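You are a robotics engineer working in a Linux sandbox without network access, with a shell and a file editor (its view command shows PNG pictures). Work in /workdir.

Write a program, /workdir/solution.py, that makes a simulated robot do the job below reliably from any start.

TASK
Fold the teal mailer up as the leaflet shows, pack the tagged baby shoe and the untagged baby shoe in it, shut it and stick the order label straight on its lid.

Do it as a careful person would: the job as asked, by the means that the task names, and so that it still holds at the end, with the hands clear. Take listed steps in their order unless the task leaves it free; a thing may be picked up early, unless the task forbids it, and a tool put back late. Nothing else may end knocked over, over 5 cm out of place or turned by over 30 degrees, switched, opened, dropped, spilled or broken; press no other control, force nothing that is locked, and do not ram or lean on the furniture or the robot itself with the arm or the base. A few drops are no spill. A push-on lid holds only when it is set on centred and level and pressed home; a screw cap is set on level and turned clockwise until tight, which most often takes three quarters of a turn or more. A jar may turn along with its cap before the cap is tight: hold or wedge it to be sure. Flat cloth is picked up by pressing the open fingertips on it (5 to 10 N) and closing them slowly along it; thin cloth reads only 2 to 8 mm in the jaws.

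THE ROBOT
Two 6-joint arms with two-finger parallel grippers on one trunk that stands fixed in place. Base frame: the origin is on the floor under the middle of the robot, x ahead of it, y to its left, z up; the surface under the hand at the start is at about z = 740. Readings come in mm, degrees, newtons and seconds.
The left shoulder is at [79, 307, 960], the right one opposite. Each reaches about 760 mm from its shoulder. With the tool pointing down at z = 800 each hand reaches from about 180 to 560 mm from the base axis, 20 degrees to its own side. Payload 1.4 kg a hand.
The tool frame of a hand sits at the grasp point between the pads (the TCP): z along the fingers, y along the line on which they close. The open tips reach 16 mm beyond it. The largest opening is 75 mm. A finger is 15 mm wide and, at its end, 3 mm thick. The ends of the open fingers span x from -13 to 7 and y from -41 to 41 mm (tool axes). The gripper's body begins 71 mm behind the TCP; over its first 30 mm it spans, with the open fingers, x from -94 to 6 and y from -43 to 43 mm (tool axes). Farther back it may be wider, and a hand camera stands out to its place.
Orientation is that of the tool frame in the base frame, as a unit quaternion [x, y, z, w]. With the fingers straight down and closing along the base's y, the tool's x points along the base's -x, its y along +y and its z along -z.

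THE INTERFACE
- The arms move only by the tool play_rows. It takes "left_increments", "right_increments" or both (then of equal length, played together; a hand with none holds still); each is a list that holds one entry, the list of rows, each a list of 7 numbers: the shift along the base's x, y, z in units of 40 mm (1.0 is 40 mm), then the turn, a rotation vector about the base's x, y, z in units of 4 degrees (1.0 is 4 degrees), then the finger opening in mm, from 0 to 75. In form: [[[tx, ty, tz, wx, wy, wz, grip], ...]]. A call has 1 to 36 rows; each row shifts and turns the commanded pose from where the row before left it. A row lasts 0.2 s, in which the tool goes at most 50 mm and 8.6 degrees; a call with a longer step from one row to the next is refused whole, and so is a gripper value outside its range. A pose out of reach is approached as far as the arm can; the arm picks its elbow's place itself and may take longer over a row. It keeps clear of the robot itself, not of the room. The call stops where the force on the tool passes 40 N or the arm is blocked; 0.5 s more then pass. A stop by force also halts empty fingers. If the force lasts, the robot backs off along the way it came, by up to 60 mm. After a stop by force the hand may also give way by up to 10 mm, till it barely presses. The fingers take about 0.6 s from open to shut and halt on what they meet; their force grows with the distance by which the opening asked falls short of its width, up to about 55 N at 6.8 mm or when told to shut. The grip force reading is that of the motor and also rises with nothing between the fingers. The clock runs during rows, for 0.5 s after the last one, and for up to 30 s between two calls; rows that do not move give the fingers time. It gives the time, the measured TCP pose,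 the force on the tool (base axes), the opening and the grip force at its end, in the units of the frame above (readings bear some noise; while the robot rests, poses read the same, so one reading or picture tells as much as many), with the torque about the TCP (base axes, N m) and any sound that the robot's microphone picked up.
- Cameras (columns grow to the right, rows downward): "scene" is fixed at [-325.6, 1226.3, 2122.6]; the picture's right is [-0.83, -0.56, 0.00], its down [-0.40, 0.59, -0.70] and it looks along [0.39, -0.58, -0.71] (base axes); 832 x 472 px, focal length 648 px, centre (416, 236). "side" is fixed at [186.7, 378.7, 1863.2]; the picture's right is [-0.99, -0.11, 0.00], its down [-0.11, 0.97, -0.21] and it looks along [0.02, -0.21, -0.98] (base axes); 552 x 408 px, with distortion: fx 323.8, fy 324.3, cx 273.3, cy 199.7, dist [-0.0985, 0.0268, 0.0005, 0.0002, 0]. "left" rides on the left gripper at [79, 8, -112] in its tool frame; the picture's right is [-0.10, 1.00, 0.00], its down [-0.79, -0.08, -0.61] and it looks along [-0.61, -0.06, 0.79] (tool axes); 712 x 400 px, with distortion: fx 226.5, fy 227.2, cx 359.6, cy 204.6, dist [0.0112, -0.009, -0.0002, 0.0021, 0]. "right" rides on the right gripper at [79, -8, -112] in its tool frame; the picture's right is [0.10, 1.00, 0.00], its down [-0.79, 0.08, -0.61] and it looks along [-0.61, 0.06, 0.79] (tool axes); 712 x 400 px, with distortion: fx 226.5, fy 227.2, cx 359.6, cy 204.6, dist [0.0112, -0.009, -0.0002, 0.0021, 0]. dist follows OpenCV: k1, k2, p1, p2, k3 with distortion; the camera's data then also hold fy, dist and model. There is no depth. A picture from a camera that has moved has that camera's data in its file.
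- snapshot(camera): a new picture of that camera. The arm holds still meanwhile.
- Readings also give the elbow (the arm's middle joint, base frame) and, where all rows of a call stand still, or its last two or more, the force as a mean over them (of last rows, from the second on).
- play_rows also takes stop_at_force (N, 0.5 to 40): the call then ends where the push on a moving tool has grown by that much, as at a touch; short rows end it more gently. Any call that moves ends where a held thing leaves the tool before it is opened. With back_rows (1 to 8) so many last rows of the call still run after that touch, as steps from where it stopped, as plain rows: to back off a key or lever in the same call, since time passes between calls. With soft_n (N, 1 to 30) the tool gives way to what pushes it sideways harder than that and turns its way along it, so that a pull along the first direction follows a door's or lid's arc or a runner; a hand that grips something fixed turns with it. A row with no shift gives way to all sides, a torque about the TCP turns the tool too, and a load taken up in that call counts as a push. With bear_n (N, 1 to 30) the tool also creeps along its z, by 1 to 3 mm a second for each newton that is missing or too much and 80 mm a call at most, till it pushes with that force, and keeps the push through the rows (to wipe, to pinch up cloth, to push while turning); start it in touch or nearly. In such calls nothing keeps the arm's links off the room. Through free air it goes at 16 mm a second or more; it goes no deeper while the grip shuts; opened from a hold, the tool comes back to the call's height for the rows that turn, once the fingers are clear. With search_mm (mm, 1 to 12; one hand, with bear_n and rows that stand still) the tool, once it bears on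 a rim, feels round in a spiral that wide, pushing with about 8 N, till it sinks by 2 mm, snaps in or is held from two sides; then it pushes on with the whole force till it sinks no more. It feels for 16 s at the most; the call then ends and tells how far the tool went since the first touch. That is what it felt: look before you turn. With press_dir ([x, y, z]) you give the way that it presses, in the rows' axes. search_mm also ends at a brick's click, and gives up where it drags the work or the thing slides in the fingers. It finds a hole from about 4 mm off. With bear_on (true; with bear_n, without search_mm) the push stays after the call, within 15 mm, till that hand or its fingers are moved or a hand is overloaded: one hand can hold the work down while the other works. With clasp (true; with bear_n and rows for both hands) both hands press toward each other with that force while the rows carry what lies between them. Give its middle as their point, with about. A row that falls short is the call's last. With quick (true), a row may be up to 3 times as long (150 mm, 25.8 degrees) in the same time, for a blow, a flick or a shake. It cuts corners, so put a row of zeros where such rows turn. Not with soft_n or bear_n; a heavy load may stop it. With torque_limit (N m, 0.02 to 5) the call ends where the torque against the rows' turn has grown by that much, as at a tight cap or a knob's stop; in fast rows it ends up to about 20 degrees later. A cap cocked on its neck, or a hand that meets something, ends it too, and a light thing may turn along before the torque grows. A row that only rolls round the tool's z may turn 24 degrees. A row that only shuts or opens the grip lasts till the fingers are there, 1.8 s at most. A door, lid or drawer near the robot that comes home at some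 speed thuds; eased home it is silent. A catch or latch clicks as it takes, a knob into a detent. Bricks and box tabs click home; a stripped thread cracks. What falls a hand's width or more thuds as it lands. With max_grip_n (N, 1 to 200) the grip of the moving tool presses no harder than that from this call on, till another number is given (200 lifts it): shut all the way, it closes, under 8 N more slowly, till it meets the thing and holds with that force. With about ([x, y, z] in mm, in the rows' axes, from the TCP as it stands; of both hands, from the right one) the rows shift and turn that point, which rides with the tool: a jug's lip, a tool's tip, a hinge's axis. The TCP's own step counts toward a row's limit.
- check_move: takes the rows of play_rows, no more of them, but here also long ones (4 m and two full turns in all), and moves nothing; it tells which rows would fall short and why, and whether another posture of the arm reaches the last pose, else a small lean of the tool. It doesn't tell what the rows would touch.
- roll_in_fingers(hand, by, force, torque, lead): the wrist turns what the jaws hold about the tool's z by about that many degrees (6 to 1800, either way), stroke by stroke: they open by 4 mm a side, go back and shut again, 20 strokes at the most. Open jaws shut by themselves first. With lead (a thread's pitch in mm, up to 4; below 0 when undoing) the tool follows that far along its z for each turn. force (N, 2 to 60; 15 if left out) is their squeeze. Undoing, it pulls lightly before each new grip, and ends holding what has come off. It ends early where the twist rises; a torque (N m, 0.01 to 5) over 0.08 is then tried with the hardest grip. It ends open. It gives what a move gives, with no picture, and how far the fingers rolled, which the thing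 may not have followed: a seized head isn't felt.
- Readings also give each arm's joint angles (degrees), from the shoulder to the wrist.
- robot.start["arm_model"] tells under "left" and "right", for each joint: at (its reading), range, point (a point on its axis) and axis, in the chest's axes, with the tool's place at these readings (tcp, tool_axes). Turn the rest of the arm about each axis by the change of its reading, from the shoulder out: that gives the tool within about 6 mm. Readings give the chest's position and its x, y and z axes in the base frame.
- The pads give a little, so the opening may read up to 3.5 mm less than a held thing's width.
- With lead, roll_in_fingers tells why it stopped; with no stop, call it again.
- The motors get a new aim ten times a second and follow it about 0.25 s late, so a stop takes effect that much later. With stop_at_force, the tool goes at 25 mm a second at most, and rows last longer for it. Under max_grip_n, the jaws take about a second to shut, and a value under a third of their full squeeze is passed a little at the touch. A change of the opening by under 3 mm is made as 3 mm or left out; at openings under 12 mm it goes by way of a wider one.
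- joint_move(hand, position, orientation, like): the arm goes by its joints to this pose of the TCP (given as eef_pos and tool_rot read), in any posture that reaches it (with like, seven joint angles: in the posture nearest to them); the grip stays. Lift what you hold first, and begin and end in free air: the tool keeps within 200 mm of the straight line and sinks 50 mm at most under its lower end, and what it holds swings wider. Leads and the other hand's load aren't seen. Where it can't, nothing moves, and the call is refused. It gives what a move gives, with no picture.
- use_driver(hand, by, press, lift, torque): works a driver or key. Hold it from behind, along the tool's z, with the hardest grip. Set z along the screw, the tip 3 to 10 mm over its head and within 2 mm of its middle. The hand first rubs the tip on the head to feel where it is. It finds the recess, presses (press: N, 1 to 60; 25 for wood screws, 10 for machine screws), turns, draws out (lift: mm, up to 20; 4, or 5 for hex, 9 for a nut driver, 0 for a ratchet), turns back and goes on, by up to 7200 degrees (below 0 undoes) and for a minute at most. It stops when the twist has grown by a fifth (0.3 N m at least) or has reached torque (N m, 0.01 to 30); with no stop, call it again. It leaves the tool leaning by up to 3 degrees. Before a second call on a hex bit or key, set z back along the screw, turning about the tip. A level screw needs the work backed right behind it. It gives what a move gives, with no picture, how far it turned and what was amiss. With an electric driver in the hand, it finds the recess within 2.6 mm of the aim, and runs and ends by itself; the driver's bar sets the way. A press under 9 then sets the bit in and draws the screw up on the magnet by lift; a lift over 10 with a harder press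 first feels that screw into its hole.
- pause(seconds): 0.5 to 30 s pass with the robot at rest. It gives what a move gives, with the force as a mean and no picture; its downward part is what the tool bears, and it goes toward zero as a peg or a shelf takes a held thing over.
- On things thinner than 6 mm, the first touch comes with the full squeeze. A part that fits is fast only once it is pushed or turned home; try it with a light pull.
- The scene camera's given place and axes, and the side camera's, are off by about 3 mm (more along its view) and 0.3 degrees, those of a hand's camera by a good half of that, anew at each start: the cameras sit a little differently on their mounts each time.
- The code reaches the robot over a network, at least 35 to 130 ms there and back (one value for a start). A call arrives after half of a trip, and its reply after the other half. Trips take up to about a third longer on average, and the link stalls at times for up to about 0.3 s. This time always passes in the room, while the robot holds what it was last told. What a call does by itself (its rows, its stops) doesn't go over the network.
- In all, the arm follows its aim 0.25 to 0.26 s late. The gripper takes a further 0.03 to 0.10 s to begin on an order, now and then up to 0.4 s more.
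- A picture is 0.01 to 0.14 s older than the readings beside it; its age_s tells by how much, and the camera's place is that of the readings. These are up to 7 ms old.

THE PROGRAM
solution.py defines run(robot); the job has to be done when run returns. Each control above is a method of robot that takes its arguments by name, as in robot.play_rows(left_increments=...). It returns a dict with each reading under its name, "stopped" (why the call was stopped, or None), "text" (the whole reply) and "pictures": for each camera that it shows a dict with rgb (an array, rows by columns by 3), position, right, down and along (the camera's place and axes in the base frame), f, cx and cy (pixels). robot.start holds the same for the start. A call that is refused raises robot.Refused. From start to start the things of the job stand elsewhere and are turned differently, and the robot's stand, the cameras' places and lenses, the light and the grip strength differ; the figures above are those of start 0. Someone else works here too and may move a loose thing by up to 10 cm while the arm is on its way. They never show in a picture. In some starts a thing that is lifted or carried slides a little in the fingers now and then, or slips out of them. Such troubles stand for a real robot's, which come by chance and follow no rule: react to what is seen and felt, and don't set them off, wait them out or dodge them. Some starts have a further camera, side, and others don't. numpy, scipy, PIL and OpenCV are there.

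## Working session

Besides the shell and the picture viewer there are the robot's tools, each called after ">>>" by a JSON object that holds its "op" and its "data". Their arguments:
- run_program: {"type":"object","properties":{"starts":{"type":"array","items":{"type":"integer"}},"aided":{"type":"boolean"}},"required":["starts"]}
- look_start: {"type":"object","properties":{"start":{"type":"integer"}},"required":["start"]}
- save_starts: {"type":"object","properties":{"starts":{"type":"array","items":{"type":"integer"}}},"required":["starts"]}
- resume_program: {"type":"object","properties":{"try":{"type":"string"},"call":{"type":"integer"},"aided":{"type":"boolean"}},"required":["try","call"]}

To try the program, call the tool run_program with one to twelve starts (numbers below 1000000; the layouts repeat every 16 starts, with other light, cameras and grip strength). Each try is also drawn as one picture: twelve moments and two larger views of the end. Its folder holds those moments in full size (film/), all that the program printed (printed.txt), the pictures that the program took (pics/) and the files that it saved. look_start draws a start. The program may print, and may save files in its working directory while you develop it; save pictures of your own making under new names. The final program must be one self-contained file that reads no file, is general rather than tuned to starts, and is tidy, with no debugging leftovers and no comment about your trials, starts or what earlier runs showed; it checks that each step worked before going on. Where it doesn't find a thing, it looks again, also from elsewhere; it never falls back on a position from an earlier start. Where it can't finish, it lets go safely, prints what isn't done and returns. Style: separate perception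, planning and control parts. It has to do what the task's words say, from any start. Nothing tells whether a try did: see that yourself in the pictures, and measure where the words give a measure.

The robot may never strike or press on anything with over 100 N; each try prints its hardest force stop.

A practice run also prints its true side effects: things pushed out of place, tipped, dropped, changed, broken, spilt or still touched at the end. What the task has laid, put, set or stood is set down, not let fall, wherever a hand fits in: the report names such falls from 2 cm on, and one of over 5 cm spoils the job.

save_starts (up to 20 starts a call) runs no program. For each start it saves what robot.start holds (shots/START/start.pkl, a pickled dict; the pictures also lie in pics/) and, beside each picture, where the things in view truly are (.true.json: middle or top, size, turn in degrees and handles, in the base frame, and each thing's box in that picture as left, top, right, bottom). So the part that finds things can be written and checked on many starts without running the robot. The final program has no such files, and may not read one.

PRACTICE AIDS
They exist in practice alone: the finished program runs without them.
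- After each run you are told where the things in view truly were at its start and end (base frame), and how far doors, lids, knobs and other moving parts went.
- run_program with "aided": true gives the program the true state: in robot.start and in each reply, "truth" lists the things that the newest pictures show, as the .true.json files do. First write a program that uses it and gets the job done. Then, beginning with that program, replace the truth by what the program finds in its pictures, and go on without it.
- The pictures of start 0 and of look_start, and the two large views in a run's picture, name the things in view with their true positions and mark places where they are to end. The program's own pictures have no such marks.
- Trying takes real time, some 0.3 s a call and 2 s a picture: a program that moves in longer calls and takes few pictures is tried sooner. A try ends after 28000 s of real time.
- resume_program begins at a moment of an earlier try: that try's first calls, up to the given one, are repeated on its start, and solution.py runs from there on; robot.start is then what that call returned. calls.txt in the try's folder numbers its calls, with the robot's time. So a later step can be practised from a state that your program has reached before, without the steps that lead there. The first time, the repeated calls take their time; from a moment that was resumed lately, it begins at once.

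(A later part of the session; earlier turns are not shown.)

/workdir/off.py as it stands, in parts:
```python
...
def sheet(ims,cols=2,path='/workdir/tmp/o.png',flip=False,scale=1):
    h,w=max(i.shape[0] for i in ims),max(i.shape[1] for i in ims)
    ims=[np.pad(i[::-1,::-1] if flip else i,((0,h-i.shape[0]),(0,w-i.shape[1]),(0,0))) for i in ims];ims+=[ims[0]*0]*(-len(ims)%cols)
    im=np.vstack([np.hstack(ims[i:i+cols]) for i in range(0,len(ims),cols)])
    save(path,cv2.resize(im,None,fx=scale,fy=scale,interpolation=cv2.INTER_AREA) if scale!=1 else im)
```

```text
truly, at the end (base frame, mm): teal mailer middle [404.0, -9.0, 741.0], turned -89.0 degrees; tagged baby shoe middle [376.0, -19.0, 763.0], turned 92.0 degrees; teal mailer inside top [408.0, -9.0, 742.0], turned -89.0 degrees; order label middle [400.0, -24.0, 798.0], turned -88.0 degrees; teal mailer right wall top middle [405.0, -93.0, 799.0], turned to 87.8 degrees (shut 90.0, open 0.0); teal mailer right front ear middle [371.0, -94.0, 769.0], turned to 89.5 degrees (shut 90.0, open 0.0); teal mailer right outer wall middle [405.0, -95.0, 770.0], turned to 89.6 degrees (shut 90.0, open 0.0); teal mailer right inner wall middle [405.0, -90.0, 771.0], turned to 91.6 degrees (shut 90.0, open 0.0); teal mailer right lid wing middle [403.0, -85.0, 775.0], turned to 93.9 degrees (shut 90.0, open 0.0); teal mailer left wall top middle [402.0, 74.0, 799.0], turned to 89.0 degrees (shut 90.0, open 0.0); teal mailer left front ear middle [367.0, 73.0, 769.0], turned to 89.5 degrees (shut 90.0, open 0.0); teal mailer right back ear middle [439.0, -92.0, 768.0], turned to 89.6 degrees (shut 90.0, open 0.0); teal mailer left outer wall middle [402.0, 77.0, 770.0], turned to 89.6 degrees (shut 90.0, open 0.0);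 teal mailer left inner wall middle [402.0, 72.0, 771.0], turned to 90.6 degrees (shut 90.0, open 0.0); teal mailer left lid wing middle [400.0, 68.0, 775.0], turned to 89.8 degrees (shut 90.0, open 0.0); label feeder middle [596.0, -218.0, 777.0], turned -81.0 degrees
truly, parts that move: teal mailer right inner wall turns from 90 (shut) to 0 (open) degrees: 0 at the start, -0.3 to 110.6 on the way, 91.6 at the end; teal mailer right wall top turns from 90 (shut) to 0 (open) degrees: 0 at the start, -0.5 to 103.2 on the way, 87.8 at the end; teal mailer front wall turns from 90 (shut) to 0 (open) degrees: 0 at the start, 0 to 91 on the way, 89.2 at the end; teal mailer right front ear turns from 90 (shut) to 0 (open) degrees: -0 at the start, -1.9 to 127.5 on the way, 89.5 at the end; teal mailer right outer wall turns from 90 (shut) to 0 (open) degrees: 0 at the start, -6.8 to 90.4 on the way, 89.6 at the end; teal mailer right back ear turns from 90 (shut) to 0 (open) degrees: 0 at the start, -5.4 to 126.9 on the way, 89.6 at the end; teal mailer left front ear turns from 90 (shut) to 0 (open) degrees: -0 at the start, -1.9 to 127.8 on the way, 89.5 at the end; teal mailer right lid wing turns from 90 (shut) to 0 (open) degrees: 0 at the start, 0 to 171.4 on the way, 93.9 at the end
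The mailer is folded, packed, shut and labelled.

start 90: the program ran to its end; ended at 976 s after 467 calls; force stops 0; side effects: none; picture: runs/092_start90/film.png
truly, at the start (base frame, mm): teal mailer middle [299.0, 138.0, 741.0], turned -88.0 degrees; tagged baby shoe middle [383.0, 406.0, 761.0], turned 150.0 degrees; teal mailer inside top [303.0, 138.0, 742.0], turned -88.0 degrees; untagged baby shoe middle [241.0, 445.0, 761.0], turned -88.0 degrees; order label middle [451.0, -165.0, 815.0], turned -117.0 degrees; teal mailer right outer wall middle [303.0, 23.0, 741.0], turned to 0.0 degrees (shut 90.0, open 0.0); teal mailer right wall top middle [305.0, -8.0, 741.0], turned to 0.0 degrees (shut 90.0, open 0.0); teal mailer right front ear middle [214.0, 24.0, 741.0], turned to -0.0 degrees (shut 90.0, open 0.0); teal mailer right inner wall middle [306.0, -39.0, 741.0], turned to 0.0 degrees (shut 90.0, open 0.0); teal mailer left inner wall middle [293.0, 315.0, 741.0], turned to 0.0 degrees (shut 90.0, open 0.0); teal mailer left wall top middle [294.0, 284.0, 741.0], turned to 0.0 degrees (shut 90.0, open 0.0); teal mailer right back ear middle [393.0, 30.0, 741.0], turned to 0.0 degrees (shut 90.0, open 0.0); teal mailer front wall middle [209.0, 134.0, 741.0], turned to 0.0 degrees (shut 90.0, open 0.0); teal mailer left outer wall middle [295.0, 253.0, 741.0], turned to 0.0 degrees (shut 90.0, open 0.0); teal mailer left back ear middle [384.0, 252.0, 741.0], turned to 0.0 degrees (shut 90.0, open 0.0); teal mailer back wall middle [390.0, 141.0, 741.0], turned to -0.0 degrees (shut 90.0, open 0.0)
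truly, at the end (base frame, mm): teal mailer middle [399.0, 51.0, 741.0], turned -87.0 degrees; tagged baby shoe middle [415.0, 47.0, 763.0], turned 93.0 degrees; teal mailer inside top [403.0, 51.0, 742.0], turned -87.0 degrees; untagged baby shoe middle [373.0, 46.0, 763.0], turned 95.0 degrees; order label middle [399.0, 23.0, 799.0], turned -86.0 degrees; teal mailer left wall top middle [394.0, 135.0, 799.0], turned to 88.7 degrees (shut 90.0, open 0.0); teal mailer left front ear middle [359.0, 132.0, 769.0], turned to 89.6 degrees (shut 90.0, open 0.0); teal mailer left outer wall middle [394.0, 137.0, 770.0], turned to 89.6 degrees (shut 90.0, open 0.0); teal mailer left lid wing middle [393.0, 128.0, 775.0], turned to 89.5 degrees (shut 90.0, open 0.0); teal mailer left inner wall middle [394.0, 132.0, 771.0], turned to 90.9 degrees (shut 90.0, open 0.0); label feeder middle [487.0, -184.0, 777.0], turned -117.0 degrees; teal mailer left back ear middle [428.0, 136.0, 768.0], turned to 89.6 degrees (shut 90.0, open 0.0); teal mailer lid middle [399.0, 51.0, 797.0], turned to 90.5 degrees (shut 90.0, open 0.0); teal mailer front wall middle [337.0, 47.0, 770.0], turned to 89.4 degrees (shut 90.0, open 0.0); teal mailer tuck flap middle [339.0, 47.0, 770.0], turned to 89.1 degrees (shut 90.0, open 0.0); teal mailer right wall top middle [404.0, -33.0, 799.0], turned to 88.4 degrees (shut 90.0, open 0.0)
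truly, parts that move: teal mailer right outer wall turns from 90 (shut) to 0 (open) degrees: 0 at the start, -5 to 90.4 on the way, 89.5 at the end; teal mailer right wall top turns from 90 (shut) to 0 (open) degrees: 0 at the start, -0.5 to 102.7 on the way, 88.4 at the end; teal mailer right front ear turns from 90 (shut) to 0 (open) degrees: -0 at the start, -0.9 to 128 on the way, 89.5 at the end; teal mailer right inner wall turns from 90 (shut) to 0 (open) degrees: 0 at the start, -0.6 to 106.1 on the way, 90.9 at the end; teal mailer left inner wall turns from 90 (shut) to 0 (open) degrees: 0 at the start, 0 to 106.7 on the way, 90.9 at the end; teal mailer left wall top turns from 90 (shut) to 0 (open) degrees: 0 at the start, -0.5 to 103.2 on the way, 88.7 at the end; teal mailer right back ear turns from 90 (shut) to 0 (open) degrees: 0 at the start, -5.5 to 126.6 on the way, 89.6 at the end; teal mailer front wall turns from 90 (shut) to 0 (open) degrees: 0 at the start, 0 to 91.7 on the way, 89.4 at the end
The mailer is folded, packed, shut and labelled.

start 91: the program ran to its end; ended at 901 s after 423 calls; force stops 0; side effects: none; picture: runs/092_start91/film.png
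truly, at the start (base frame, mm): teal mailer middle [422.0, -5.0, 741.0], turned -56.0 degrees; tagged baby shoe middle [578.0, 219.0, 762.0], turned 176.0 degrees; teal mailer inside top [426.0, -2.0, 742.0], turned -56.0 degrees; untagged baby shoe middle [450.0, 302.0, 761.0], turned -72.0 degrees; order label middle [397.0, -433.0, 815.0], turned -67.0 degrees; teal mailer left inner wall middle [323.0, 142.0, 741.0], turned to -0.0 degrees (shut 90.0, open 0.0); teal mailer left wall top middle [341.0, 117.0, 741.0], turned to -0.0 degrees (shut 90.0, open 0.0); teal mailer left outer wall middle [358.0, 91.0, 741.0], turned to 0.0 degrees (shut 90.0, open 0.0); teal mailer left front ear middle [286.0, 37.0, 741.0], turned to 0.0 degrees (shut 90.0, open 0.0); teal mailer left back ear middle [434.0, 137.0, 741.0], turned to 0.0 degrees (shut 90.0, open 0.0); teal mailer front wall middle [347.0, -55.0, 741.0], turned to 0.0 degrees (shut 90.0, open 0.0); teal mailer back wall middle [498.0, 46.0, 741.0], turned to -0.0 degrees (shut 90.0, open 0.0); teal mailer left lid wing middle [519.0, 180.0, 741.0], turned to -0.0 degrees (shut 90.0, open 0.0); teal mailer right front ear middle [410.0, -147.0, 741.0], turned to -0.0 degrees (shut 90.0, open 0.0); teal mailer lid middle [572.0, 97.0, 741.0], turned to -0.0 degrees (shut 90.0, open 0.0); teal mailer right outer wall middle [487.0, -100.0, 741.0], turned to -0.0 degrees (shut 90.0, open 0.0)
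truly, at the end (base frame, mm): teal mailer middle [424.0, 2.0, 741.0], turned -68.0 degrees; tagged baby shoe middle [401.0, -12.0, 763.0], turned 115.0 degrees; teal mailer inside top [427.0, 4.0, 742.0], turned -68.0 degrees; untagged baby shoe middle [439.0, 16.0, 763.0], turned -66.0 degrees; order label middle [426.0, -14.0, 798.0], turned -68.0 degrees; label feeder middle [435.0, -417.0, 777.0], turned -67.0 degrees; teal mailer left wall top middle [392.0, 80.0, 799.0], turned to 87.1 degrees (shut 90.0, open 0.0); teal mailer left outer wall middle [391.0, 82.0, 770.0], turned to 89.6 degrees (shut 90.0, open 0.0); teal mailer left inner wall middle [393.0, 77.0, 771.0], turned to 92.4 degrees (shut 90.0, open 0.0); teal mailer left lid wing middle [393.0, 73.0, 775.0], turned to 89.8 degrees (shut 90.0, open 0.0); teal mailer left front ear middle [360.0, 67.0, 769.0], turned to 89.6 degrees (shut 90.0, open 0.0); teal mailer right wall top middle [455.0, -75.0, 799.0], turned to 87.9 degrees (shut 90.0, open 0.0); teal mailer right outer wall middle [456.0, -78.0, 770.0], turned to 89.6 degrees (shut 90.0, open 0.0); teal mailer right lid wing middle [450.0, -69.0, 775.0], turned to 93.8 degrees (shut 90.0, open 0.0); teal mailer right inner wall middle [454.0, -73.0, 771.0], turned to 91.4 degrees (shut 90.0, open 0.0); teal mailer front wall middle [366.0, -21.0, 770.0], turned to 89.3 degrees (shut 90.0, open 0.0)
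truly, parts that move: teal mailer left inner wall turns from 90 (shut) to 0 (open) degrees: -0 at the start, -0.8 to 106.7 on the way, 92.4 at the end; teal mailer left wall top turns from 90 (shut) to 0 (open) degrees: -0 at the start, -0.5 to 102.8 on the way, 87.1 at the end; teal mailer left outer wall turns from 90 (shut) to 0 (open) degrees: 0 at the start, -5.7 to 90.4 on the way, 89.6 at the end; teal mailer left front ear turns from 90 (shut) to 0 (open) degrees: 0 at the start, -1.7 to 128 on the way, 89.6 at the end; teal mailer left back ear turns from 90 (shut) to 0 (open) degrees: 0 at the start, -5.1 to 128.1 on the way, 89.6 at the end; teal mailer front wall turns from 90 (shut) to 0 (open) degrees: 0 at the start, 0 to 91 on the way, 89.3 at the end; teal mailer back wall turns from 90 (shut) to 0 (open) degrees: -0 at the start, -0.1 to 91.3 on the way, 91.1 at the end; teal mailer left lid wing turns from 90 (shut) to 0 (open) degrees: -0 at the start, -0 to 146.8 on the way, 89.8 at the end
The mailer is folded, packed, shut and labelled.

start 92: the program ran to its end; ended at 1009 s after 462 calls; force stops 0; side effects: none; picture: runs/092_start92/film.png
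truly, at the start (base frame, mm): teal mailer middle [453.0, 329.0, 741.0], turned -120.0 degrees; tagged baby shoe middle [649.0, 421.0, 761.0], turned 93.0 degrees; teal mailer inside top [457.0, 327.0, 742.0], turned -120.0 degrees; untagged baby shoe middle [517.0, 589.0, 761.0], turned -30.0 degrees; order label middle [503.0, -207.0, 815.0], turned -91.0 degrees; teal mailer right inner wall middle [364.0, 176.0, 741.0], turned to 0.0 degrees (shut 90.0, open 0.0); teal mailer right front ear middle [320.0, 278.0, 741.0], turned to -0.0 degrees (shut 90.0, open 0.0); teal mailer right wall top middle [380.0, 202.0, 741.0], turned to 0.0 degrees (shut 90.0, open 0.0); teal mailer front wall middle [375.0, 374.0, 741.0], turned to 0.0 degrees (shut 90.0, open 0.0); teal mailer right outer wall middle [395.0, 229.0, 741.0], turned to 0.0 degrees (shut 90.0, open 0.0); teal mailer right back ear middle [475.0, 188.0, 741.0], turned to 0.0 degrees (shut 90.0, open 0.0); teal mailer left front ear middle [432.0, 470.0, 741.0], turned to -0.0 degrees (shut 90.0, open 0.0); teal mailer right lid wing middle [562.0, 151.0, 741.0], turned to 0.0 degrees (shut 90.0, open 0.0); teal mailer left outer wall middle [511.0, 428.0, 741.0], turned to 0.0 degrees (shut 90.0, open 0.0); teal mailer back wall middle [532.0, 283.0, 741.0], turned to -0.0 degrees (shut 90.0, open 0.0); label feeder middle [544.0, -208.0, 777.0], turned -91.0 degrees
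truly, at the end (base frame, mm): teal mailer middle [408.0, -20.0, 741.0], turned -88.0 degrees; tagged baby shoe middle [381.0, -15.0, 763.0], turned -86.0 degrees; teal mailer inside top [412.0, -20.0, 742.0], turned -88.0 degrees; untagged baby shoe middle [425.0, -5.0, 763.0], turned -89.0 degrees; order label middle [408.0, -41.0, 798.0], turned -87.0 degrees; teal mailer right wall top middle [411.0, -103.0, 799.0], turned to 88.0 degrees (shut 90.0, open 0.0); teal mailer right front ear middle [376.0, -105.0, 769.0], turned to 89.5 degrees (shut 90.0, open 0.0); teal mailer right outer wall middle [411.0, -106.0, 770.0], turned to 89.6 degrees (shut 90.0, open 0.0); label feeder middle [544.0, -208.0, 777.0], turned -91.0 degrees; teal mailer left wall top middle [404.0, 64.0, 799.0], turned to 87.6 degrees (shut 90.0, open 0.0); teal mailer right inner wall middle [411.0, -101.0, 771.0], turned to 91.2 degrees (shut 90.0, open 0.0); teal mailer right lid wing middle [409.0, -96.0, 775.0], turned to 94.0 degrees (shut 90.0, open 0.0); teal mailer left front ear middle [370.0, 62.0, 769.0], turned to 89.5 degrees (shut 90.0, open 0.0); teal mailer left outer wall middle [404.0, 66.0, 770.0], turned to 89.6 degrees (shut 90.0, open 0.0); teal mailer right back ear middle [445.0, -102.0, 768.0], turned to 89.6 degrees (shut 90.0, open 0.0); teal mailer left inner wall middle [404.0, 61.0, 771.0], turned to 91.8 degrees (shut 90.0, open 0.0)
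truly, parts that move: teal mailer right inner wall turns from 90 (shut) to 0 (open) degrees: 0 at the start, -0.1 to 102.9 on the way, 91.2 at the end; teal mailer right front ear turns from 90 (shut) to 0 (open) degrees: -0 at the start, -4.1 to 127.9 on the way, 89.5 at the end; teal mailer right wall top turns from 90 (shut) to 0 (open) degrees: 0 at the start, -0.5 to 102.8 on the way, 88 at the end; teal mailer front wall turns from 90 (shut) to 0 (open) degrees: 0 at the start, 0 to 91.3 on the way, 89.3 at the end; teal mailer right outer wall turns from 90 (shut) to 0 (open) degrees: 0 at the start, -6.7 to 90.4 on the way, 89.6 at the end; teal mailer right back ear turns from 90 (shut) to 0 (open) degrees: 0 at the start, -4.8 to 128.2 on the way, 89.6 at the end; teal mailer left front ear turns from 90 (shut) to 0 (open) degrees: -0 at the start, -4.1 to 127.5 on the way, 89.5 at the end; teal mailer right lid wing turns from 90 (shut) to 0 (open) degrees: 0 at the start, 0 to 172 on the way, 94 at the end
The mailer is folded, packed, shut and labelled.

start 93: the program ran to its end; ended at 1216 s after 551 calls; force stops 1, the hardest at 40 N; side effects: none; picture: runs/092_start93/film.png
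truly, at the start (base frame, mm): teal mailer middle [394.0, 202.0, 741.0], turned -177.0 degrees; tagged baby shoe middle [619.0, 363.0, 761.0], turned -1.0 degrees; teal mailer inside top [395.0, 198.0, 742.0], turned -177.0 degrees; untagged baby shoe middle [416.0, 485.0, 761.0], turned -101.0 degrees; order label middle [423.0, -174.0, 815.0], turned -67.0 degrees; teal mailer right lid wing middle [306.0, 13.0, 741.0], turned to 0.0 degrees (shut 90.0, open 0.0); teal mailer right back ear middle [289.0, 106.0, 741.0], turned to 0.0 degrees (shut 90.0, open 0.0); teal mailer lid middle [405.0, 21.0, 741.0], turned to 0.0 degrees (shut 90.0, open 0.0); teal mailer back wall middle [400.0, 111.0, 741.0], turned to -0.0 degrees (shut 90.0, open 0.0); teal mailer right front ear middle [278.0, 285.0, 741.0], turned to -0.0 degrees (shut 90.0, open 0.0); teal mailer tuck flap middle [410.0, -65.0, 741.0], turned to -0.0 degrees (shut 90.0, open 0.0); teal mailer right wall top middle [248.0, 193.0, 741.0], turned to 0.0 degrees (shut 90.0, open 0.0); teal mailer right outer wall middle [280.0, 195.0, 741.0], turned to -0.0 degrees (shut 90.0, open 0.0); teal mailer right inner wall middle [218.0, 192.0, 741.0], turned to 0.0 degrees (shut 90.0, open 0.0); teal mailer front wall middle [389.0, 292.0, 741.0], turned to 0.0 degrees (shut 90.0, open 0.0); teal mailer left lid wing middle [504.0, 25.0, 741.0], turned to 0.0 degrees (shut 90.0, open 0.0)
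truly, at the end (base frame, mm): teal mailer middle [399.0, 37.0, 741.0], turned -87.0 degrees; tagged baby shoe middle [374.0, 34.0, 763.0], turned -89.0 degrees; teal mailer inside top [403.0, 37.0, 742.0], turned -87.0 degrees; untagged baby shoe middle [418.0, 29.0, 763.0], turned 88.0 degrees; order label middle [398.0, 17.0, 798.0], turned -87.0 degrees; teal mailer left wall top middle [394.0, 120.0, 799.0], turned to 88.4 degrees (shut 90.0, open 0.0); teal mailer left front ear middle [360.0, 118.0, 769.0], turned to 89.6 degrees (shut 90.0, open 0.0); label feeder middle [460.0, -158.0, 777.0], turned -67.0 degrees; teal mailer left outer wall middle [394.0, 123.0, 770.0], turned to 89.6 degrees (shut 90.0, open 0.0); teal mailer left lid wing middle [393.0, 114.0, 775.0], turned to 89.6 degrees (shut 90.0, open 0.0); teal mailer left inner wall middle [395.0, 118.0, 771.0], turned to 91.2 degrees (shut 90.0, open 0.0); teal mailer left back ear middle [428.0, 122.0, 768.0], turned to 89.6 degrees (shut 90.0, open 0.0); teal mailer right wall top middle [403.0, -47.0, 799.0], turned to 89.8 degrees (shut 90.0, open 0.0); teal mailer right front ear middle [368.0, -49.0, 769.0], turned to 89.5 degrees (shut 90.0, open 0.0); teal mailer right outer wall middle [403.0, -49.0, 770.0], turned to 89.5 degrees (shut 90.0, open 0.0); teal mailer lid middle [399.0, 37.0, 797.0], turned to 90.7 degrees (shut 90.0, open 0.0)
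truly, parts that move: teal mailer right lid wing turns from 90 (shut) to 0 (open) degrees: 0 at the start, 0 to 171.5 on the way, 93.8 at the end; teal mailer right back ear turns from 90 (shut) to 0 (open) degrees: 0 at the start, -5.9 to 127 on the way, 89.6 at the end; teal mailer lid turns from 90 (shut) to 0 (open) degrees: 0 at the start, -63.3 to 90.8 on the way, 90.7 at the end; teal mailer back wall turns from 90 (shut) to 0 (open) degrees: -0 at the start, -0.1 to 91.3 on the way, 91.2 at the end; teal mailer right front ear turns from 90 (shut) to 0 (open) degrees: -0 at the start, -3.5 to 127.4 on the way, 89.5 at the end; teal mailer tuck flap turns from 90 (shut) to 0 (open) degrees: -0 at the start, -0.6 to 89.7 on the way, 89.3 at the end; teal mailer right wall top turns from 90 (shut) to 0 (open) degrees: 0 at the start, -0.5 to 103.1 on the way, 89.8 at the end; teal mailer right outer wall turns from 90 (shut) to 0 (open) degrees: -0 at the start, -7.4 to 90.4 on the way, 89.5 at the end
Trouble trying to lay the blank ready: a move was stopped (stopped in row 30 (right hand): the force on the tool passed its limit at 40 N (the readings are from after the stop); the commanded pose is now the measured one).
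The mailer is folded, packed, shut and labelled.

start 94: the program ran to its end; ended at 874 s after 404 calls; force stops 0; side effects: none; picture: runs/092_start94/film.png
truly, at the start (base frame, mm): teal mailer middle [268.0, 49.0, 741.0], turned -106.0 degrees; tagged baby shoe middle [299.0, 287.0, 761.0], turned -162.0 degrees; teal mailer inside top [272.0, 48.0, 742.0], turned -106.0 degrees; untagged baby shoe middle [494.0, 340.0, 761.0], turned -79.0 degrees; order label middle [445.0, -402.0, 815.0], turned -97.0 degrees; teal mailer right back ear middle [324.0, -83.0, 741.0], turned to 0.0 degrees (shut 90.0, open 0.0); teal mailer right outer wall middle [237.0, -62.0, 741.0], turned to 0.0 degrees (shut 90.0, open 0.0); teal mailer right wall top middle [228.0, -92.0, 741.0], turned to 0.0 degrees (shut 90.0, open 0.0); teal mailer right lid wing middle [417.0, -97.0, 741.0], turned to 0.0 degrees (shut 90.0, open 0.0); teal mailer right inner wall middle [220.0, -122.0, 741.0], turned to 0.0 degrees (shut 90.0, open 0.0); teal mailer back wall middle [356.0, 24.0, 741.0], turned to -0.0 degrees (shut 90.0, open 0.0); teal mailer left outer wall middle [300.0, 159.0, 741.0], turned to 0.0 degrees (shut 90.0, open 0.0); teal mailer left wall top middle [308.0, 189.0, 741.0], turned to 0.0 degrees (shut 90.0, open 0.0); teal mailer lid middle [442.0, -1.0, 741.0], turned to 0.0 degrees (shut 90.0, open 0.0); teal mailer left inner wall middle [317.0, 219.0, 741.0], turned to 0.0 degrees (shut 90.0, open 0.0); teal mailer left front ear middle [212.0, 180.0, 741.0], turned to -0.0 degrees (shut 90.0, open 0.0)
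truly, at the end (base frame, mm): teal mailer middle [378.0, 4.0, 741.0], turned -85.0 degrees; tagged baby shoe middle [349.0, -9.0, 763.0], turned 93.0 degrees; teal mailer inside top [382.0, 4.0, 742.0], turned -85.0 degrees; order label middle [381.0, -15.0, 798.0], turned -85.0 degrees; label feeder middle [485.0, -407.0, 777.0], turned -97.0 degrees; teal mailer left wall top middle [371.0, 87.0, 799.0], turned to 88.8 degrees (shut 90.0, open 0.0); teal mailer right wall top middle [385.0, -80.0, 799.0], turned to 88.6 degrees (shut 90.0, open 0.0); teal mailer left front ear middle [336.0, 84.0, 769.0], turned to 89.6 degrees (shut 90.0, open 0.0); teal mailer right front ear middle [350.0, -83.0, 769.0], turned to 89.5 degrees (shut 90.0, open 0.0); teal mailer left outer wall middle [371.0, 89.0, 770.0], turned to 89.6 degrees (shut 90.0, open 0.0); teal mailer left inner wall middle [371.0, 84.0, 771.0], turned to 90.9 degrees (shut 90.0, open 0.0); teal mailer left lid wing middle [370.0, 80.0, 775.0], turned to 91.2 degrees (shut 90.0, open 0.0); teal mailer right outer wall middle [385.0, -82.0, 770.0], turned to 89.6 degrees (shut 90.0, open 0.0); teal mailer right lid wing middle [383.0, -74.0, 775.0], turned to 89.6 degrees (shut 90.0, open 0.0); teal mailer right inner wall middle [385.0, -77.0, 771.0], turned to 90.7 degrees (shut 90.0, open 0.0); teal mailer left back ear middle [405.0, 90.0, 768.0], turned to 89.6 degrees (shut 90.0, open 0.0)
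truly, parts that move: teal mailer right back ear turns from 90 (shut) to 0 (open) degrees: 0 at the start, -5.7 to 126.8 on the way, 89.6 at the end; teal mailer right outer wall turns from 90 (shut) to 0 (open) degrees: 0 at the start, -6.3 to 90.4 on the way, 89.6 at the end; teal mailer right wall top turns from 90 (shut) to 0 (open) degrees: 0 at the start, -0.6 to 103.3 on the way, 88.6 at the end; teal mailer right lid wing turns from 90 (shut) to 0 (open) degrees: 0 at the start, 0 to 141.9 on the way, 89.6 at the end; teal mailer right inner wall turns from 90 (shut) to 0 (open) degrees: 0 at the start, -0.3 to 105.4 on the way, 90.7 at the end; teal mailer back wall turns from 90 (shut) to 0 (open) degrees: -0 at the start, -0.1 to 91.3 on the way, 91.2 at the end; teal mailer left outer wall turns from 90 (shut) to 0 (open) degrees: 0 at the start, -5.8 to 90.4 on the way, 89.6 at the end; teal mailer left wall top turns from 90 (shut) to 0 (open) degrees: 0 at the start, -0.5 to 103.5 on the way, 88.8 at the end
The mailer is folded, packed, shut and labelled.

start 95: the program ran to its end; ended at 1122 s after 523 calls; force stops 1, the hardest at 40 N; side effects: none; picture: runs/092_start95/film.png
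truly, at the start (base frame, mm): teal mailer middle [379.0, -45.0, 741.0], turned -99.0 degrees; tagged baby shoe middle [395.0, 259.0, 761.0], turned 162.0 degrees; teal mailer inside top [382.0, -46.0, 742.0], turned -99.0 degrees; untagged baby shoe middle [421.0, 422.0, 761.0], turned 55.0 degrees; order label middle [431.0, -416.0, 815.0], turned -56.0 degrees; teal mailer left inner wall middle [407.0, 130.0, 741.0], turned to 0.0 degrees (shut 90.0, open 0.0); teal mailer left wall top middle [402.0, 99.0, 741.0], turned to 0.0 degrees (shut 90.0, open 0.0); teal mailer left front ear middle [308.0, 79.0, 741.0], turned to -0.0 degrees (shut 90.0, open 0.0); teal mailer right front ear middle [272.0, -140.0, 741.0], turned to -0.0 degrees (shut 90.0, open 0.0); teal mailer right outer wall middle [360.0, -159.0, 741.0], turned to 0.0 degrees (shut 90.0, open 0.0); teal mailer left outer wall middle [397.0, 68.0, 741.0], turned to 0.0 degrees (shut 90.0, open 0.0); teal mailer right wall top middle [355.0, -190.0, 741.0], turned to 0.0 degrees (shut 90.0, open 0.0); teal mailer right inner wall middle [350.0, -220.0, 741.0], turned to 0.0 degrees (shut 90.0, open 0.0); teal mailer front wall middle [289.0, -31.0, 741.0], turned to 0.0 degrees (shut 90.0, open 0.0); teal mailer right back ear middle [449.0, -169.0, 741.0], turned to 0.0 degrees (shut 90.0, open 0.0); teal mailer left back ear middle [485.0, 50.0, 741.0], turned to 0.0 degrees (shut 90.0, open 0.0)
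truly, at the end (base frame, mm): teal mailer middle [441.0, 4.0, 741.0], turned -66.0 degrees; tagged baby shoe middle [462.0, 5.0, 763.0], turned 113.0 degrees; teal mailer inside top [445.0, 5.0, 742.0], turned -66.0 degrees; untagged baby shoe middle [409.0, 9.0, 763.0], turned -61.0 degrees; order label middle [445.0, -15.0, 798.0], turned -66.0 degrees; label feeder middle [465.0, -394.0, 777.0], turned -56.0 degrees; teal mailer left wall top middle [408.0, 80.0, 799.0], turned to 89.3 degrees (shut 90.0, open 0.0); teal mailer left outer wall middle [407.0, 83.0, 770.0], turned to 89.5 degrees (shut 90.0, open 0.0); teal mailer left back ear middle [439.0, 94.0, 768.0], turned to 89.6 degrees (shut 90.0, open 0.0); teal mailer left inner wall middle [409.0, 78.0, 771.0], turned to 90.0 degrees (shut 90.0, open 0.0); teal mailer left lid wing middle [409.0, 73.0, 775.0], turned to 93.6 degrees (shut 90.0, open 0.0); teal mailer left front ear middle [376.0, 66.0, 769.0], turned to 89.5 degrees (shut 90.0, open 0.0); teal mailer right front ear middle [443.0, -87.0, 769.0], turned to 89.5 degrees (shut 90.0, open 0.0); teal mailer right wall top middle [475.0, -73.0, 799.0], turned to 87.3 degrees (shut 90.0, open 0.0); teal mailer right outer wall middle [476.0, -75.0, 770.0], turned to 89.6 degrees (shut 90.0, open 0.0); teal mailer right lid wing middle [471.0, -68.0, 775.0], turned to 89.4 degrees (shut 90.0, open 0.0)
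truly, parts that move: teal mailer left inner wall turns from 90 (shut) to 0 (open) degrees: 0 at the start, -4.1 to 109.9 on the way, 90 at the end; teal mailer left wall top turns from 90 (shut) to 0 (open) degrees: 0 at the start, -2.4 to 90.5 on the way, 89.3 at the end; teal mailer left front ear turns from 90 (shut) to 0 (open) degrees: -0 at the start, -2.9 to 127.8 on the way, 89.5 at the end; teal mailer right front ear turns from 90 (shut) to 0 (open) degrees: -0 at the start, -2.9 to 127.8 on the way, 89.5 at the end; teal mailer right outer wall turns from 90 (shut) to 0 (open) degrees: 0 at the start, -7.1 to 90.4 on the way, 89.6 at the end; teal mailer left outer wall turns from 90 (shut) to 0 (open) degrees: 0 at the start, -6.3 to 90.4 on the way, 89.5 at the end; teal mailer right wall top turns from 90 (shut) to 0 (open) degrees: 0 at the start, -1.2 to 103 on the way, 87.3 at the end; teal mailer right inner wall turns from 90 (shut) to 0 (open) degrees: 0 at the start, -2.2 to 107.2 on the way, 92 at the end
Trouble trying to lock the right side: a move was stopped (stopped in row 5 (right hand): the force on the tool passed its limit at 40 N (the readings are from after the stop); the commanded pose is now the measured one).
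Trouble trying to lock the right side: the mailer was not where it had been.
Trouble trying to pack the second shoe: the shoe has slipped out.
Trouble trying to pack the second shoe: the left hand cannot reach where it is needed.
The mailer is folded, packed, shut and labelled.
```

```bash
cd /workdir; cp solution.py sol_092.py; ls runs/092_start80/film; python3 - <<'EOF'
import cv2,glob,numpy as np
from off import sheet
ims=[]
for s in (80,81,82,83,84,85,90,91,92,93,94,95):
    fs=sorted(glob.glob(f'/workdir/runs/092_start{s}/pics/*.png'),key=lambda f:int(f.split('/')[-1].split('_')[0]))
    im=cv2.imread(fs[-1])[::-1,::-1,::-1].copy();cv2.putText(im,str(s),(5,25),0,.9,(255,0,0),2);ims.append(im)
sheet(ims,3,scale=.8)
print(cv2.imread('/workdir/runs/092_start80/film.png').shape)
EOF
```

```text
00_0s.png
01_35s.png
02_66s.png
03_103s.png
04_155s.png
05_221s.png
06_296s.png
07_409s.png
08_575s.png
09_751s.png
10_836s.png
11_968s.png
(1000, 1280, 3)
```

View /workdir/tmp/o.png

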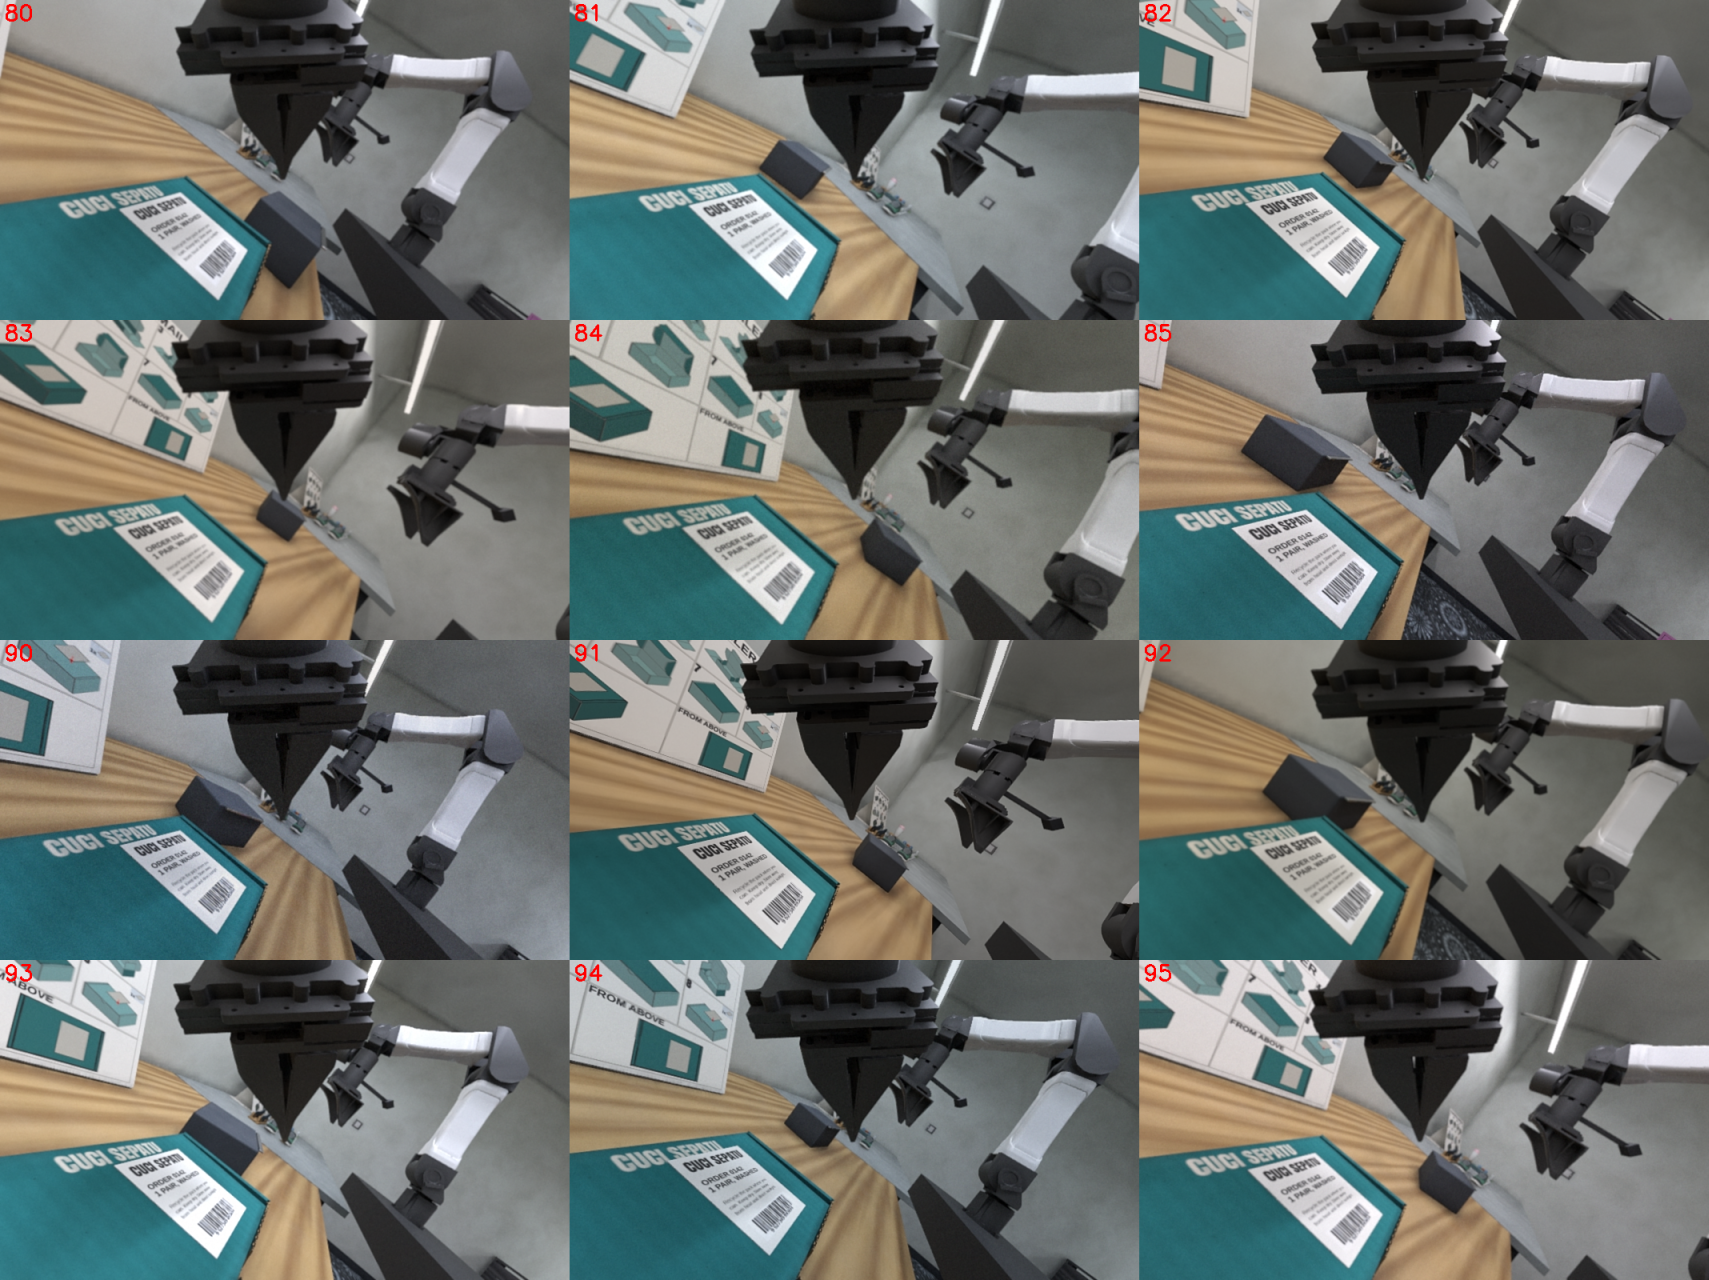

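View /workdir/runs/092_start95/film.png

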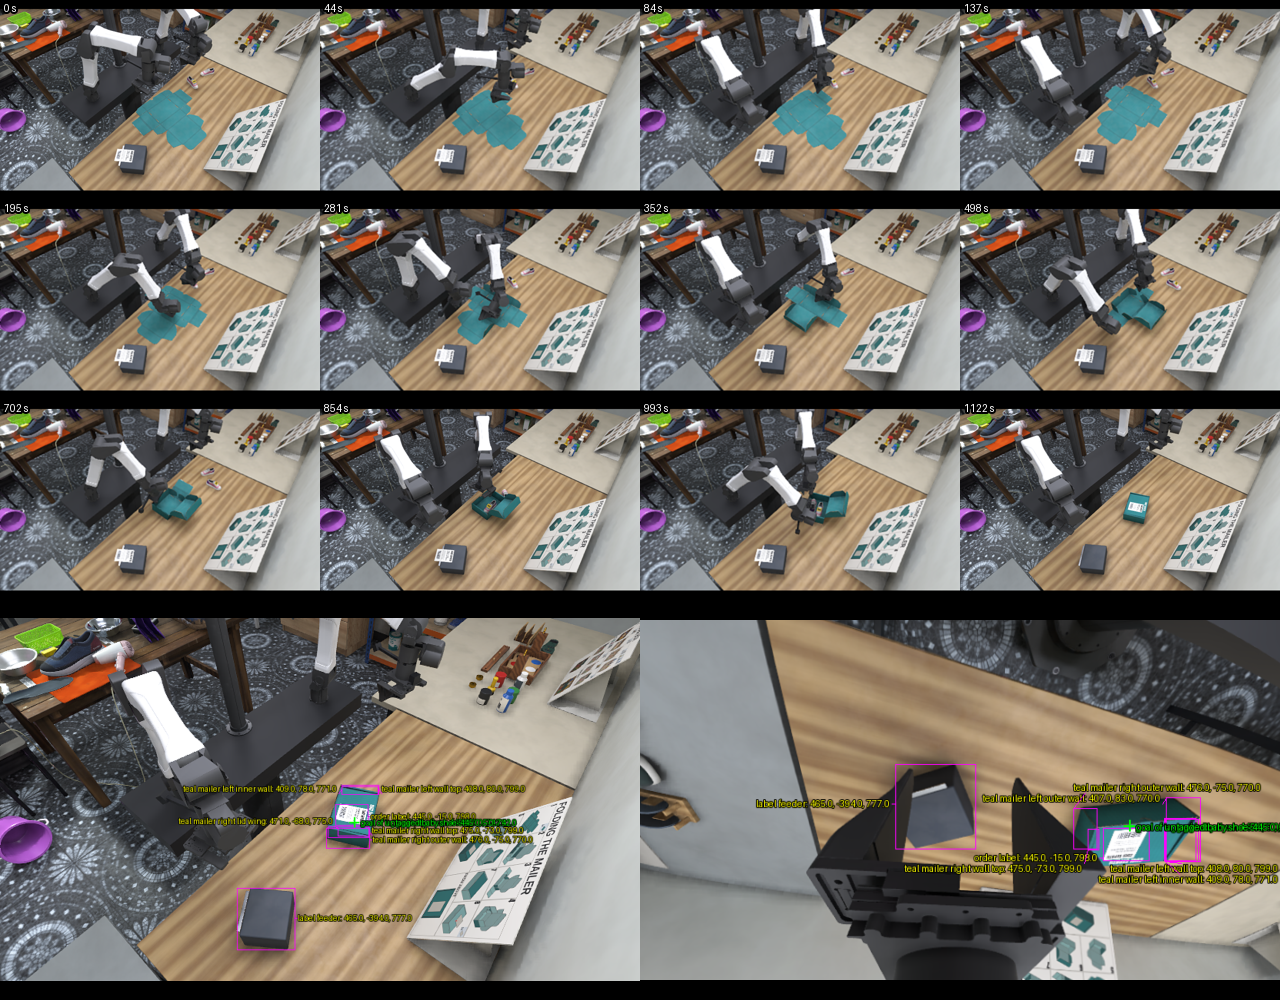

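```bash
cd /workdir && cmp lib2.py solution.py && cmp sol_092.py solution.py && wc solution.py && awk 'length>120' solution.py | wc -l && grep -nE "open\(|pickle|imwrite|\.save\(|truth|debug|TODO|trial|start[0-9 ]|run 0" solution.py | head -30; ls runs | tail -15; ls runs/092_start84 runs/092_start84/film; ls runs/092_start84/pics | wc -l
```

```text
  2975  16138 143145 solution.py
0
1036:            trials = [mailer.moved_to(mailer.frame @ move) for move in moves]
1037:            scores = [score(trial) for trial in trials]
1039:                best, mailer = max(scores), trials[int(np.argmax(scores))]
1095:        found = [self.search(start, doubtful, mailer.folds) for start in starts[:1 + (distance + 2 * angle > 5)]]
1096:        best = max(found, key=lambda trial: self.score(trial) - 3e-4 * gap(trial.frame, mailer.frame)[0])
1107:        trials = [mailer.moved_to(shift(x, y) @ mailer.frame @ turn(Z, yaw))
1109:        trials.sort(key=self.overlap, reverse=True)
1110:        return max((self.search_place(trial, 16.0, self.overlap) for trial in trials[:3]), key=self.score)
1590:        stages = [stage for stage in self.STAGES if stage[0] < start - 3]
2222:        """Plays one call's rows; after a stop or a refusal the commands start anew from the readings."""
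2606:        start = min(self.raise_edge(flap), 80)
091_start77
091_start78
091_start79
092_start80
092_start81
092_start82
092_start83
092_start84
092_start85
092_start90
092_start91
092_start92
092_start93
092_start94
092_start95
runs/092_start84:
calls.txt
film
film.png
pics
printed.txt
solution.py

runs/092_start84/film:
00_0s.png
01_28s.png
02_70s.png
03_99s.png
04_136s.png
05_176s.png
06_264s.png
07_335s.png
08_422s.png
09_529s.png
10_735s.png
11_855s.png
222
```

```bash
cd /workdir && for s in 84 85 94; do echo "== $s"; cat runs/092_start$s/printed.txt | tail -30; done
```

```text
== 84
The mailer is folded, packed, shut and labelled.
== 85
The mailer is folded, packed, shut and labelled.
== 94
The mailer is folded, packed, shut and labelled.
```

```bash
cd /workdir && for s in 84 85 94; do echo "== $s"; ls runs/092_start$s/film; ls runs/092_start$s/pics | grep png | tr '\n' ' '; echo; done
```

```text
== 84
00_0s.png
01_28s.png
02_70s.png
03_99s.png
04_136s.png
05_176s.png
06_264s.png
07_335s.png
08_422s.png
09_529s.png
10_735s.png
11_855s.png
000_left.png 000_right.png 000_scene.png 000_side.png 002_right.png 006_left.png 010_left.png 013_left.png 017_left.png 021_left.png 027_right.png 030_right.png 034_right.png 038_right.png 041_right.png 042_left.png 046_right.png 050_right.png 053_left.png 057_left.png 058_scene.png 062_left.png 063_right.png 066_left.png 067_right.png 069_right.png 073_left.png 076_left.png 080_left.png 083_left.png 087_left.png 090_left.png 095_right.png 099_right.png 102_right.png 106_right.png 109_right.png 113_right.png 114_left.png 118_right.png 119_left.png 121_right.png 127_right.png 131_right.png 136_left.png 137_right.png 139_left.png 145_left.png 148_left.png 151_left.png 156_left.png 160_left.png 162_left.png 168_left.png 171_left.png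 176_left.png 177_right.png 179_left.png 188_left.png 192_left.png 199_left.png 204_right.png 205_left.png 207_right.png 215_right.png 217_right.png 225_right.png 229_left.png 230_right.png 232_left.png 240_left.png 242_left.png 250_left.png 254_right.png 255_left.png 257_right.png 263_right.png 268_right.png 275_right.png 279_left.png 280_right.png 282_left.png 288_left.png 294_left.png 297_right.png 303_left.png 312_right.png 323_left.png 324_right.png 326_left.png 338_left.png 344_left.png 351_left.png 353_left.png 358_left.png 366_left.png 368_left.png 374_left.png 376_right.png 385_right.png 390_left.png 391_right.png 398_right.png 406_right.png 412_left.png 413_left.png 416_left.png 417_right.png 430_left.png 438_left.png 439_left.png 
== 85
00_0s.png
01_32s.png
02_75s.png
03_103s.png
04_140s.png
05_204s.png
06_267s.png
07_381s.png
08_480s.png
09_602s.png
10_835s.png
11_907s.png
000_left.png 000_right.png 000_scene.png 000_side.png 002_right.png 006_left.png 009_left.png 013_left.png 016_left.png 020_left.png 025_right.png 029_right.png 032_right.png 036_right.png 040_right.png 041_left.png 045_right.png 049_right.png 052_left.png 056_left.png 057_scene.png 061_left.png 062_right.png 066_left.png 067_right.png 071_left.png 072_right.png 076_left.png 077_right.png 081_left.png 082_right.png 086_left.png 087_right.png 091_left.png 092_right.png 096_left.png 097_right.png 099_right.png 103_left.png 106_left.png 110_left.png 113_left.png 117_left.png 120_left.png 125_right.png 128_right.png 132_right.png 135_right.png 138_right.png 142_right.png 143_left.png 146_right.png 147_left.png 150_right.png 155_right.png 159_right.png 163_left.png 164_right.png 167_left.png 172_left.png 176_left.png 178_left.png 184_left.png 187_left.png 190_left.png 195_left.png 199_left.png 203_left.png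 204_right.png 206_left.png 214_left.png 219_left.png 225_left.png 230_right.png 231_left.png 233_right.png 240_right.png 243_right.png 250_right.png 255_left.png 256_right.png 258_left.png 265_left.png 268_left.png 275_left.png 280_right.png 281_left.png 283_right.png 288_right.png 294_right.png 300_right.png 304_left.png 305_right.png 308_left.png 313_left.png 319_left.png 323_right.png 328_left.png 336_right.png 347_left.png 348_right.png 350_left.png 365_left.png 371_left.png 379_left.png 381_left.png 386_left.png 395_left.png 397_left.png 403_left.png 406_right.png 417_right.png 422_left.png 423_right.png 429_right.png 437_right.png 444_left.png 445_left.png 448_left.png 449_right.png 461_left.png 470_left.png 471_left.png 
== 94
00_0s.png
01_30s.png
02_75s.png
03_95s.png
04_150s.png
05_197s.png
06_285s.png
07_362s.png
08_503s.png
09_622s.png
10_813s.png
11_874s.png
000_left.png 000_right.png 000_scene.png 000_side.png 002_right.png 006_left.png 009_left.png 013_left.png 016_left.png 020_left.png 026_right.png 029_right.png 033_right.png 037_right.png 040_right.png 041_left.png 045_right.png 049_right.png 052_left.png 056_left.png 057_scene.png 060_left.png 074_left.png 075_right.png 079_left.png 080_right.png 084_left.png 085_right.png 089_left.png 090_right.png 092_right.png 096_left.png 099_left.png 103_left.png 106_left.png 110_left.png 113_left.png 118_right.png 121_right.png 125_right.png 128_right.png 131_right.png 135_right.png 136_left.png 139_left.png 140_right.png 143_left.png 149_left.png 152_left.png 157_right.png 158_left.png 160_right.png 166_right.png 170_right.png 172_right.png 178_right.png 181_right.png 184_right.png 189_right.png 193_right.png 197_right.png 198_left.png 200_right.png 207_right.png 212_right.png 218_right.png 223_right.png 224_left.png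 226_right.png 234_right.png 236_right.png 244_right.png 248_left.png 249_right.png 251_left.png 259_left.png 261_left.png 269_left.png 273_right.png 274_left.png 276_right.png 282_right.png 288_right.png 293_left.png 294_right.png 296_left.png 301_left.png 308_left.png 311_right.png 316_left.png 326_right.png 341_left.png 342_right.png 344_left.png 356_left.png 361_left.png 370_left.png 372_left.png 377_left.png 386_left.png 389_right.png 398_right.png 404_left.png 405_right.png 410_right.png 418_right.png 424_left.png 425_left.png 429_left.png 430_right.png 442_left.png 451_left.png 452_left.png 
```

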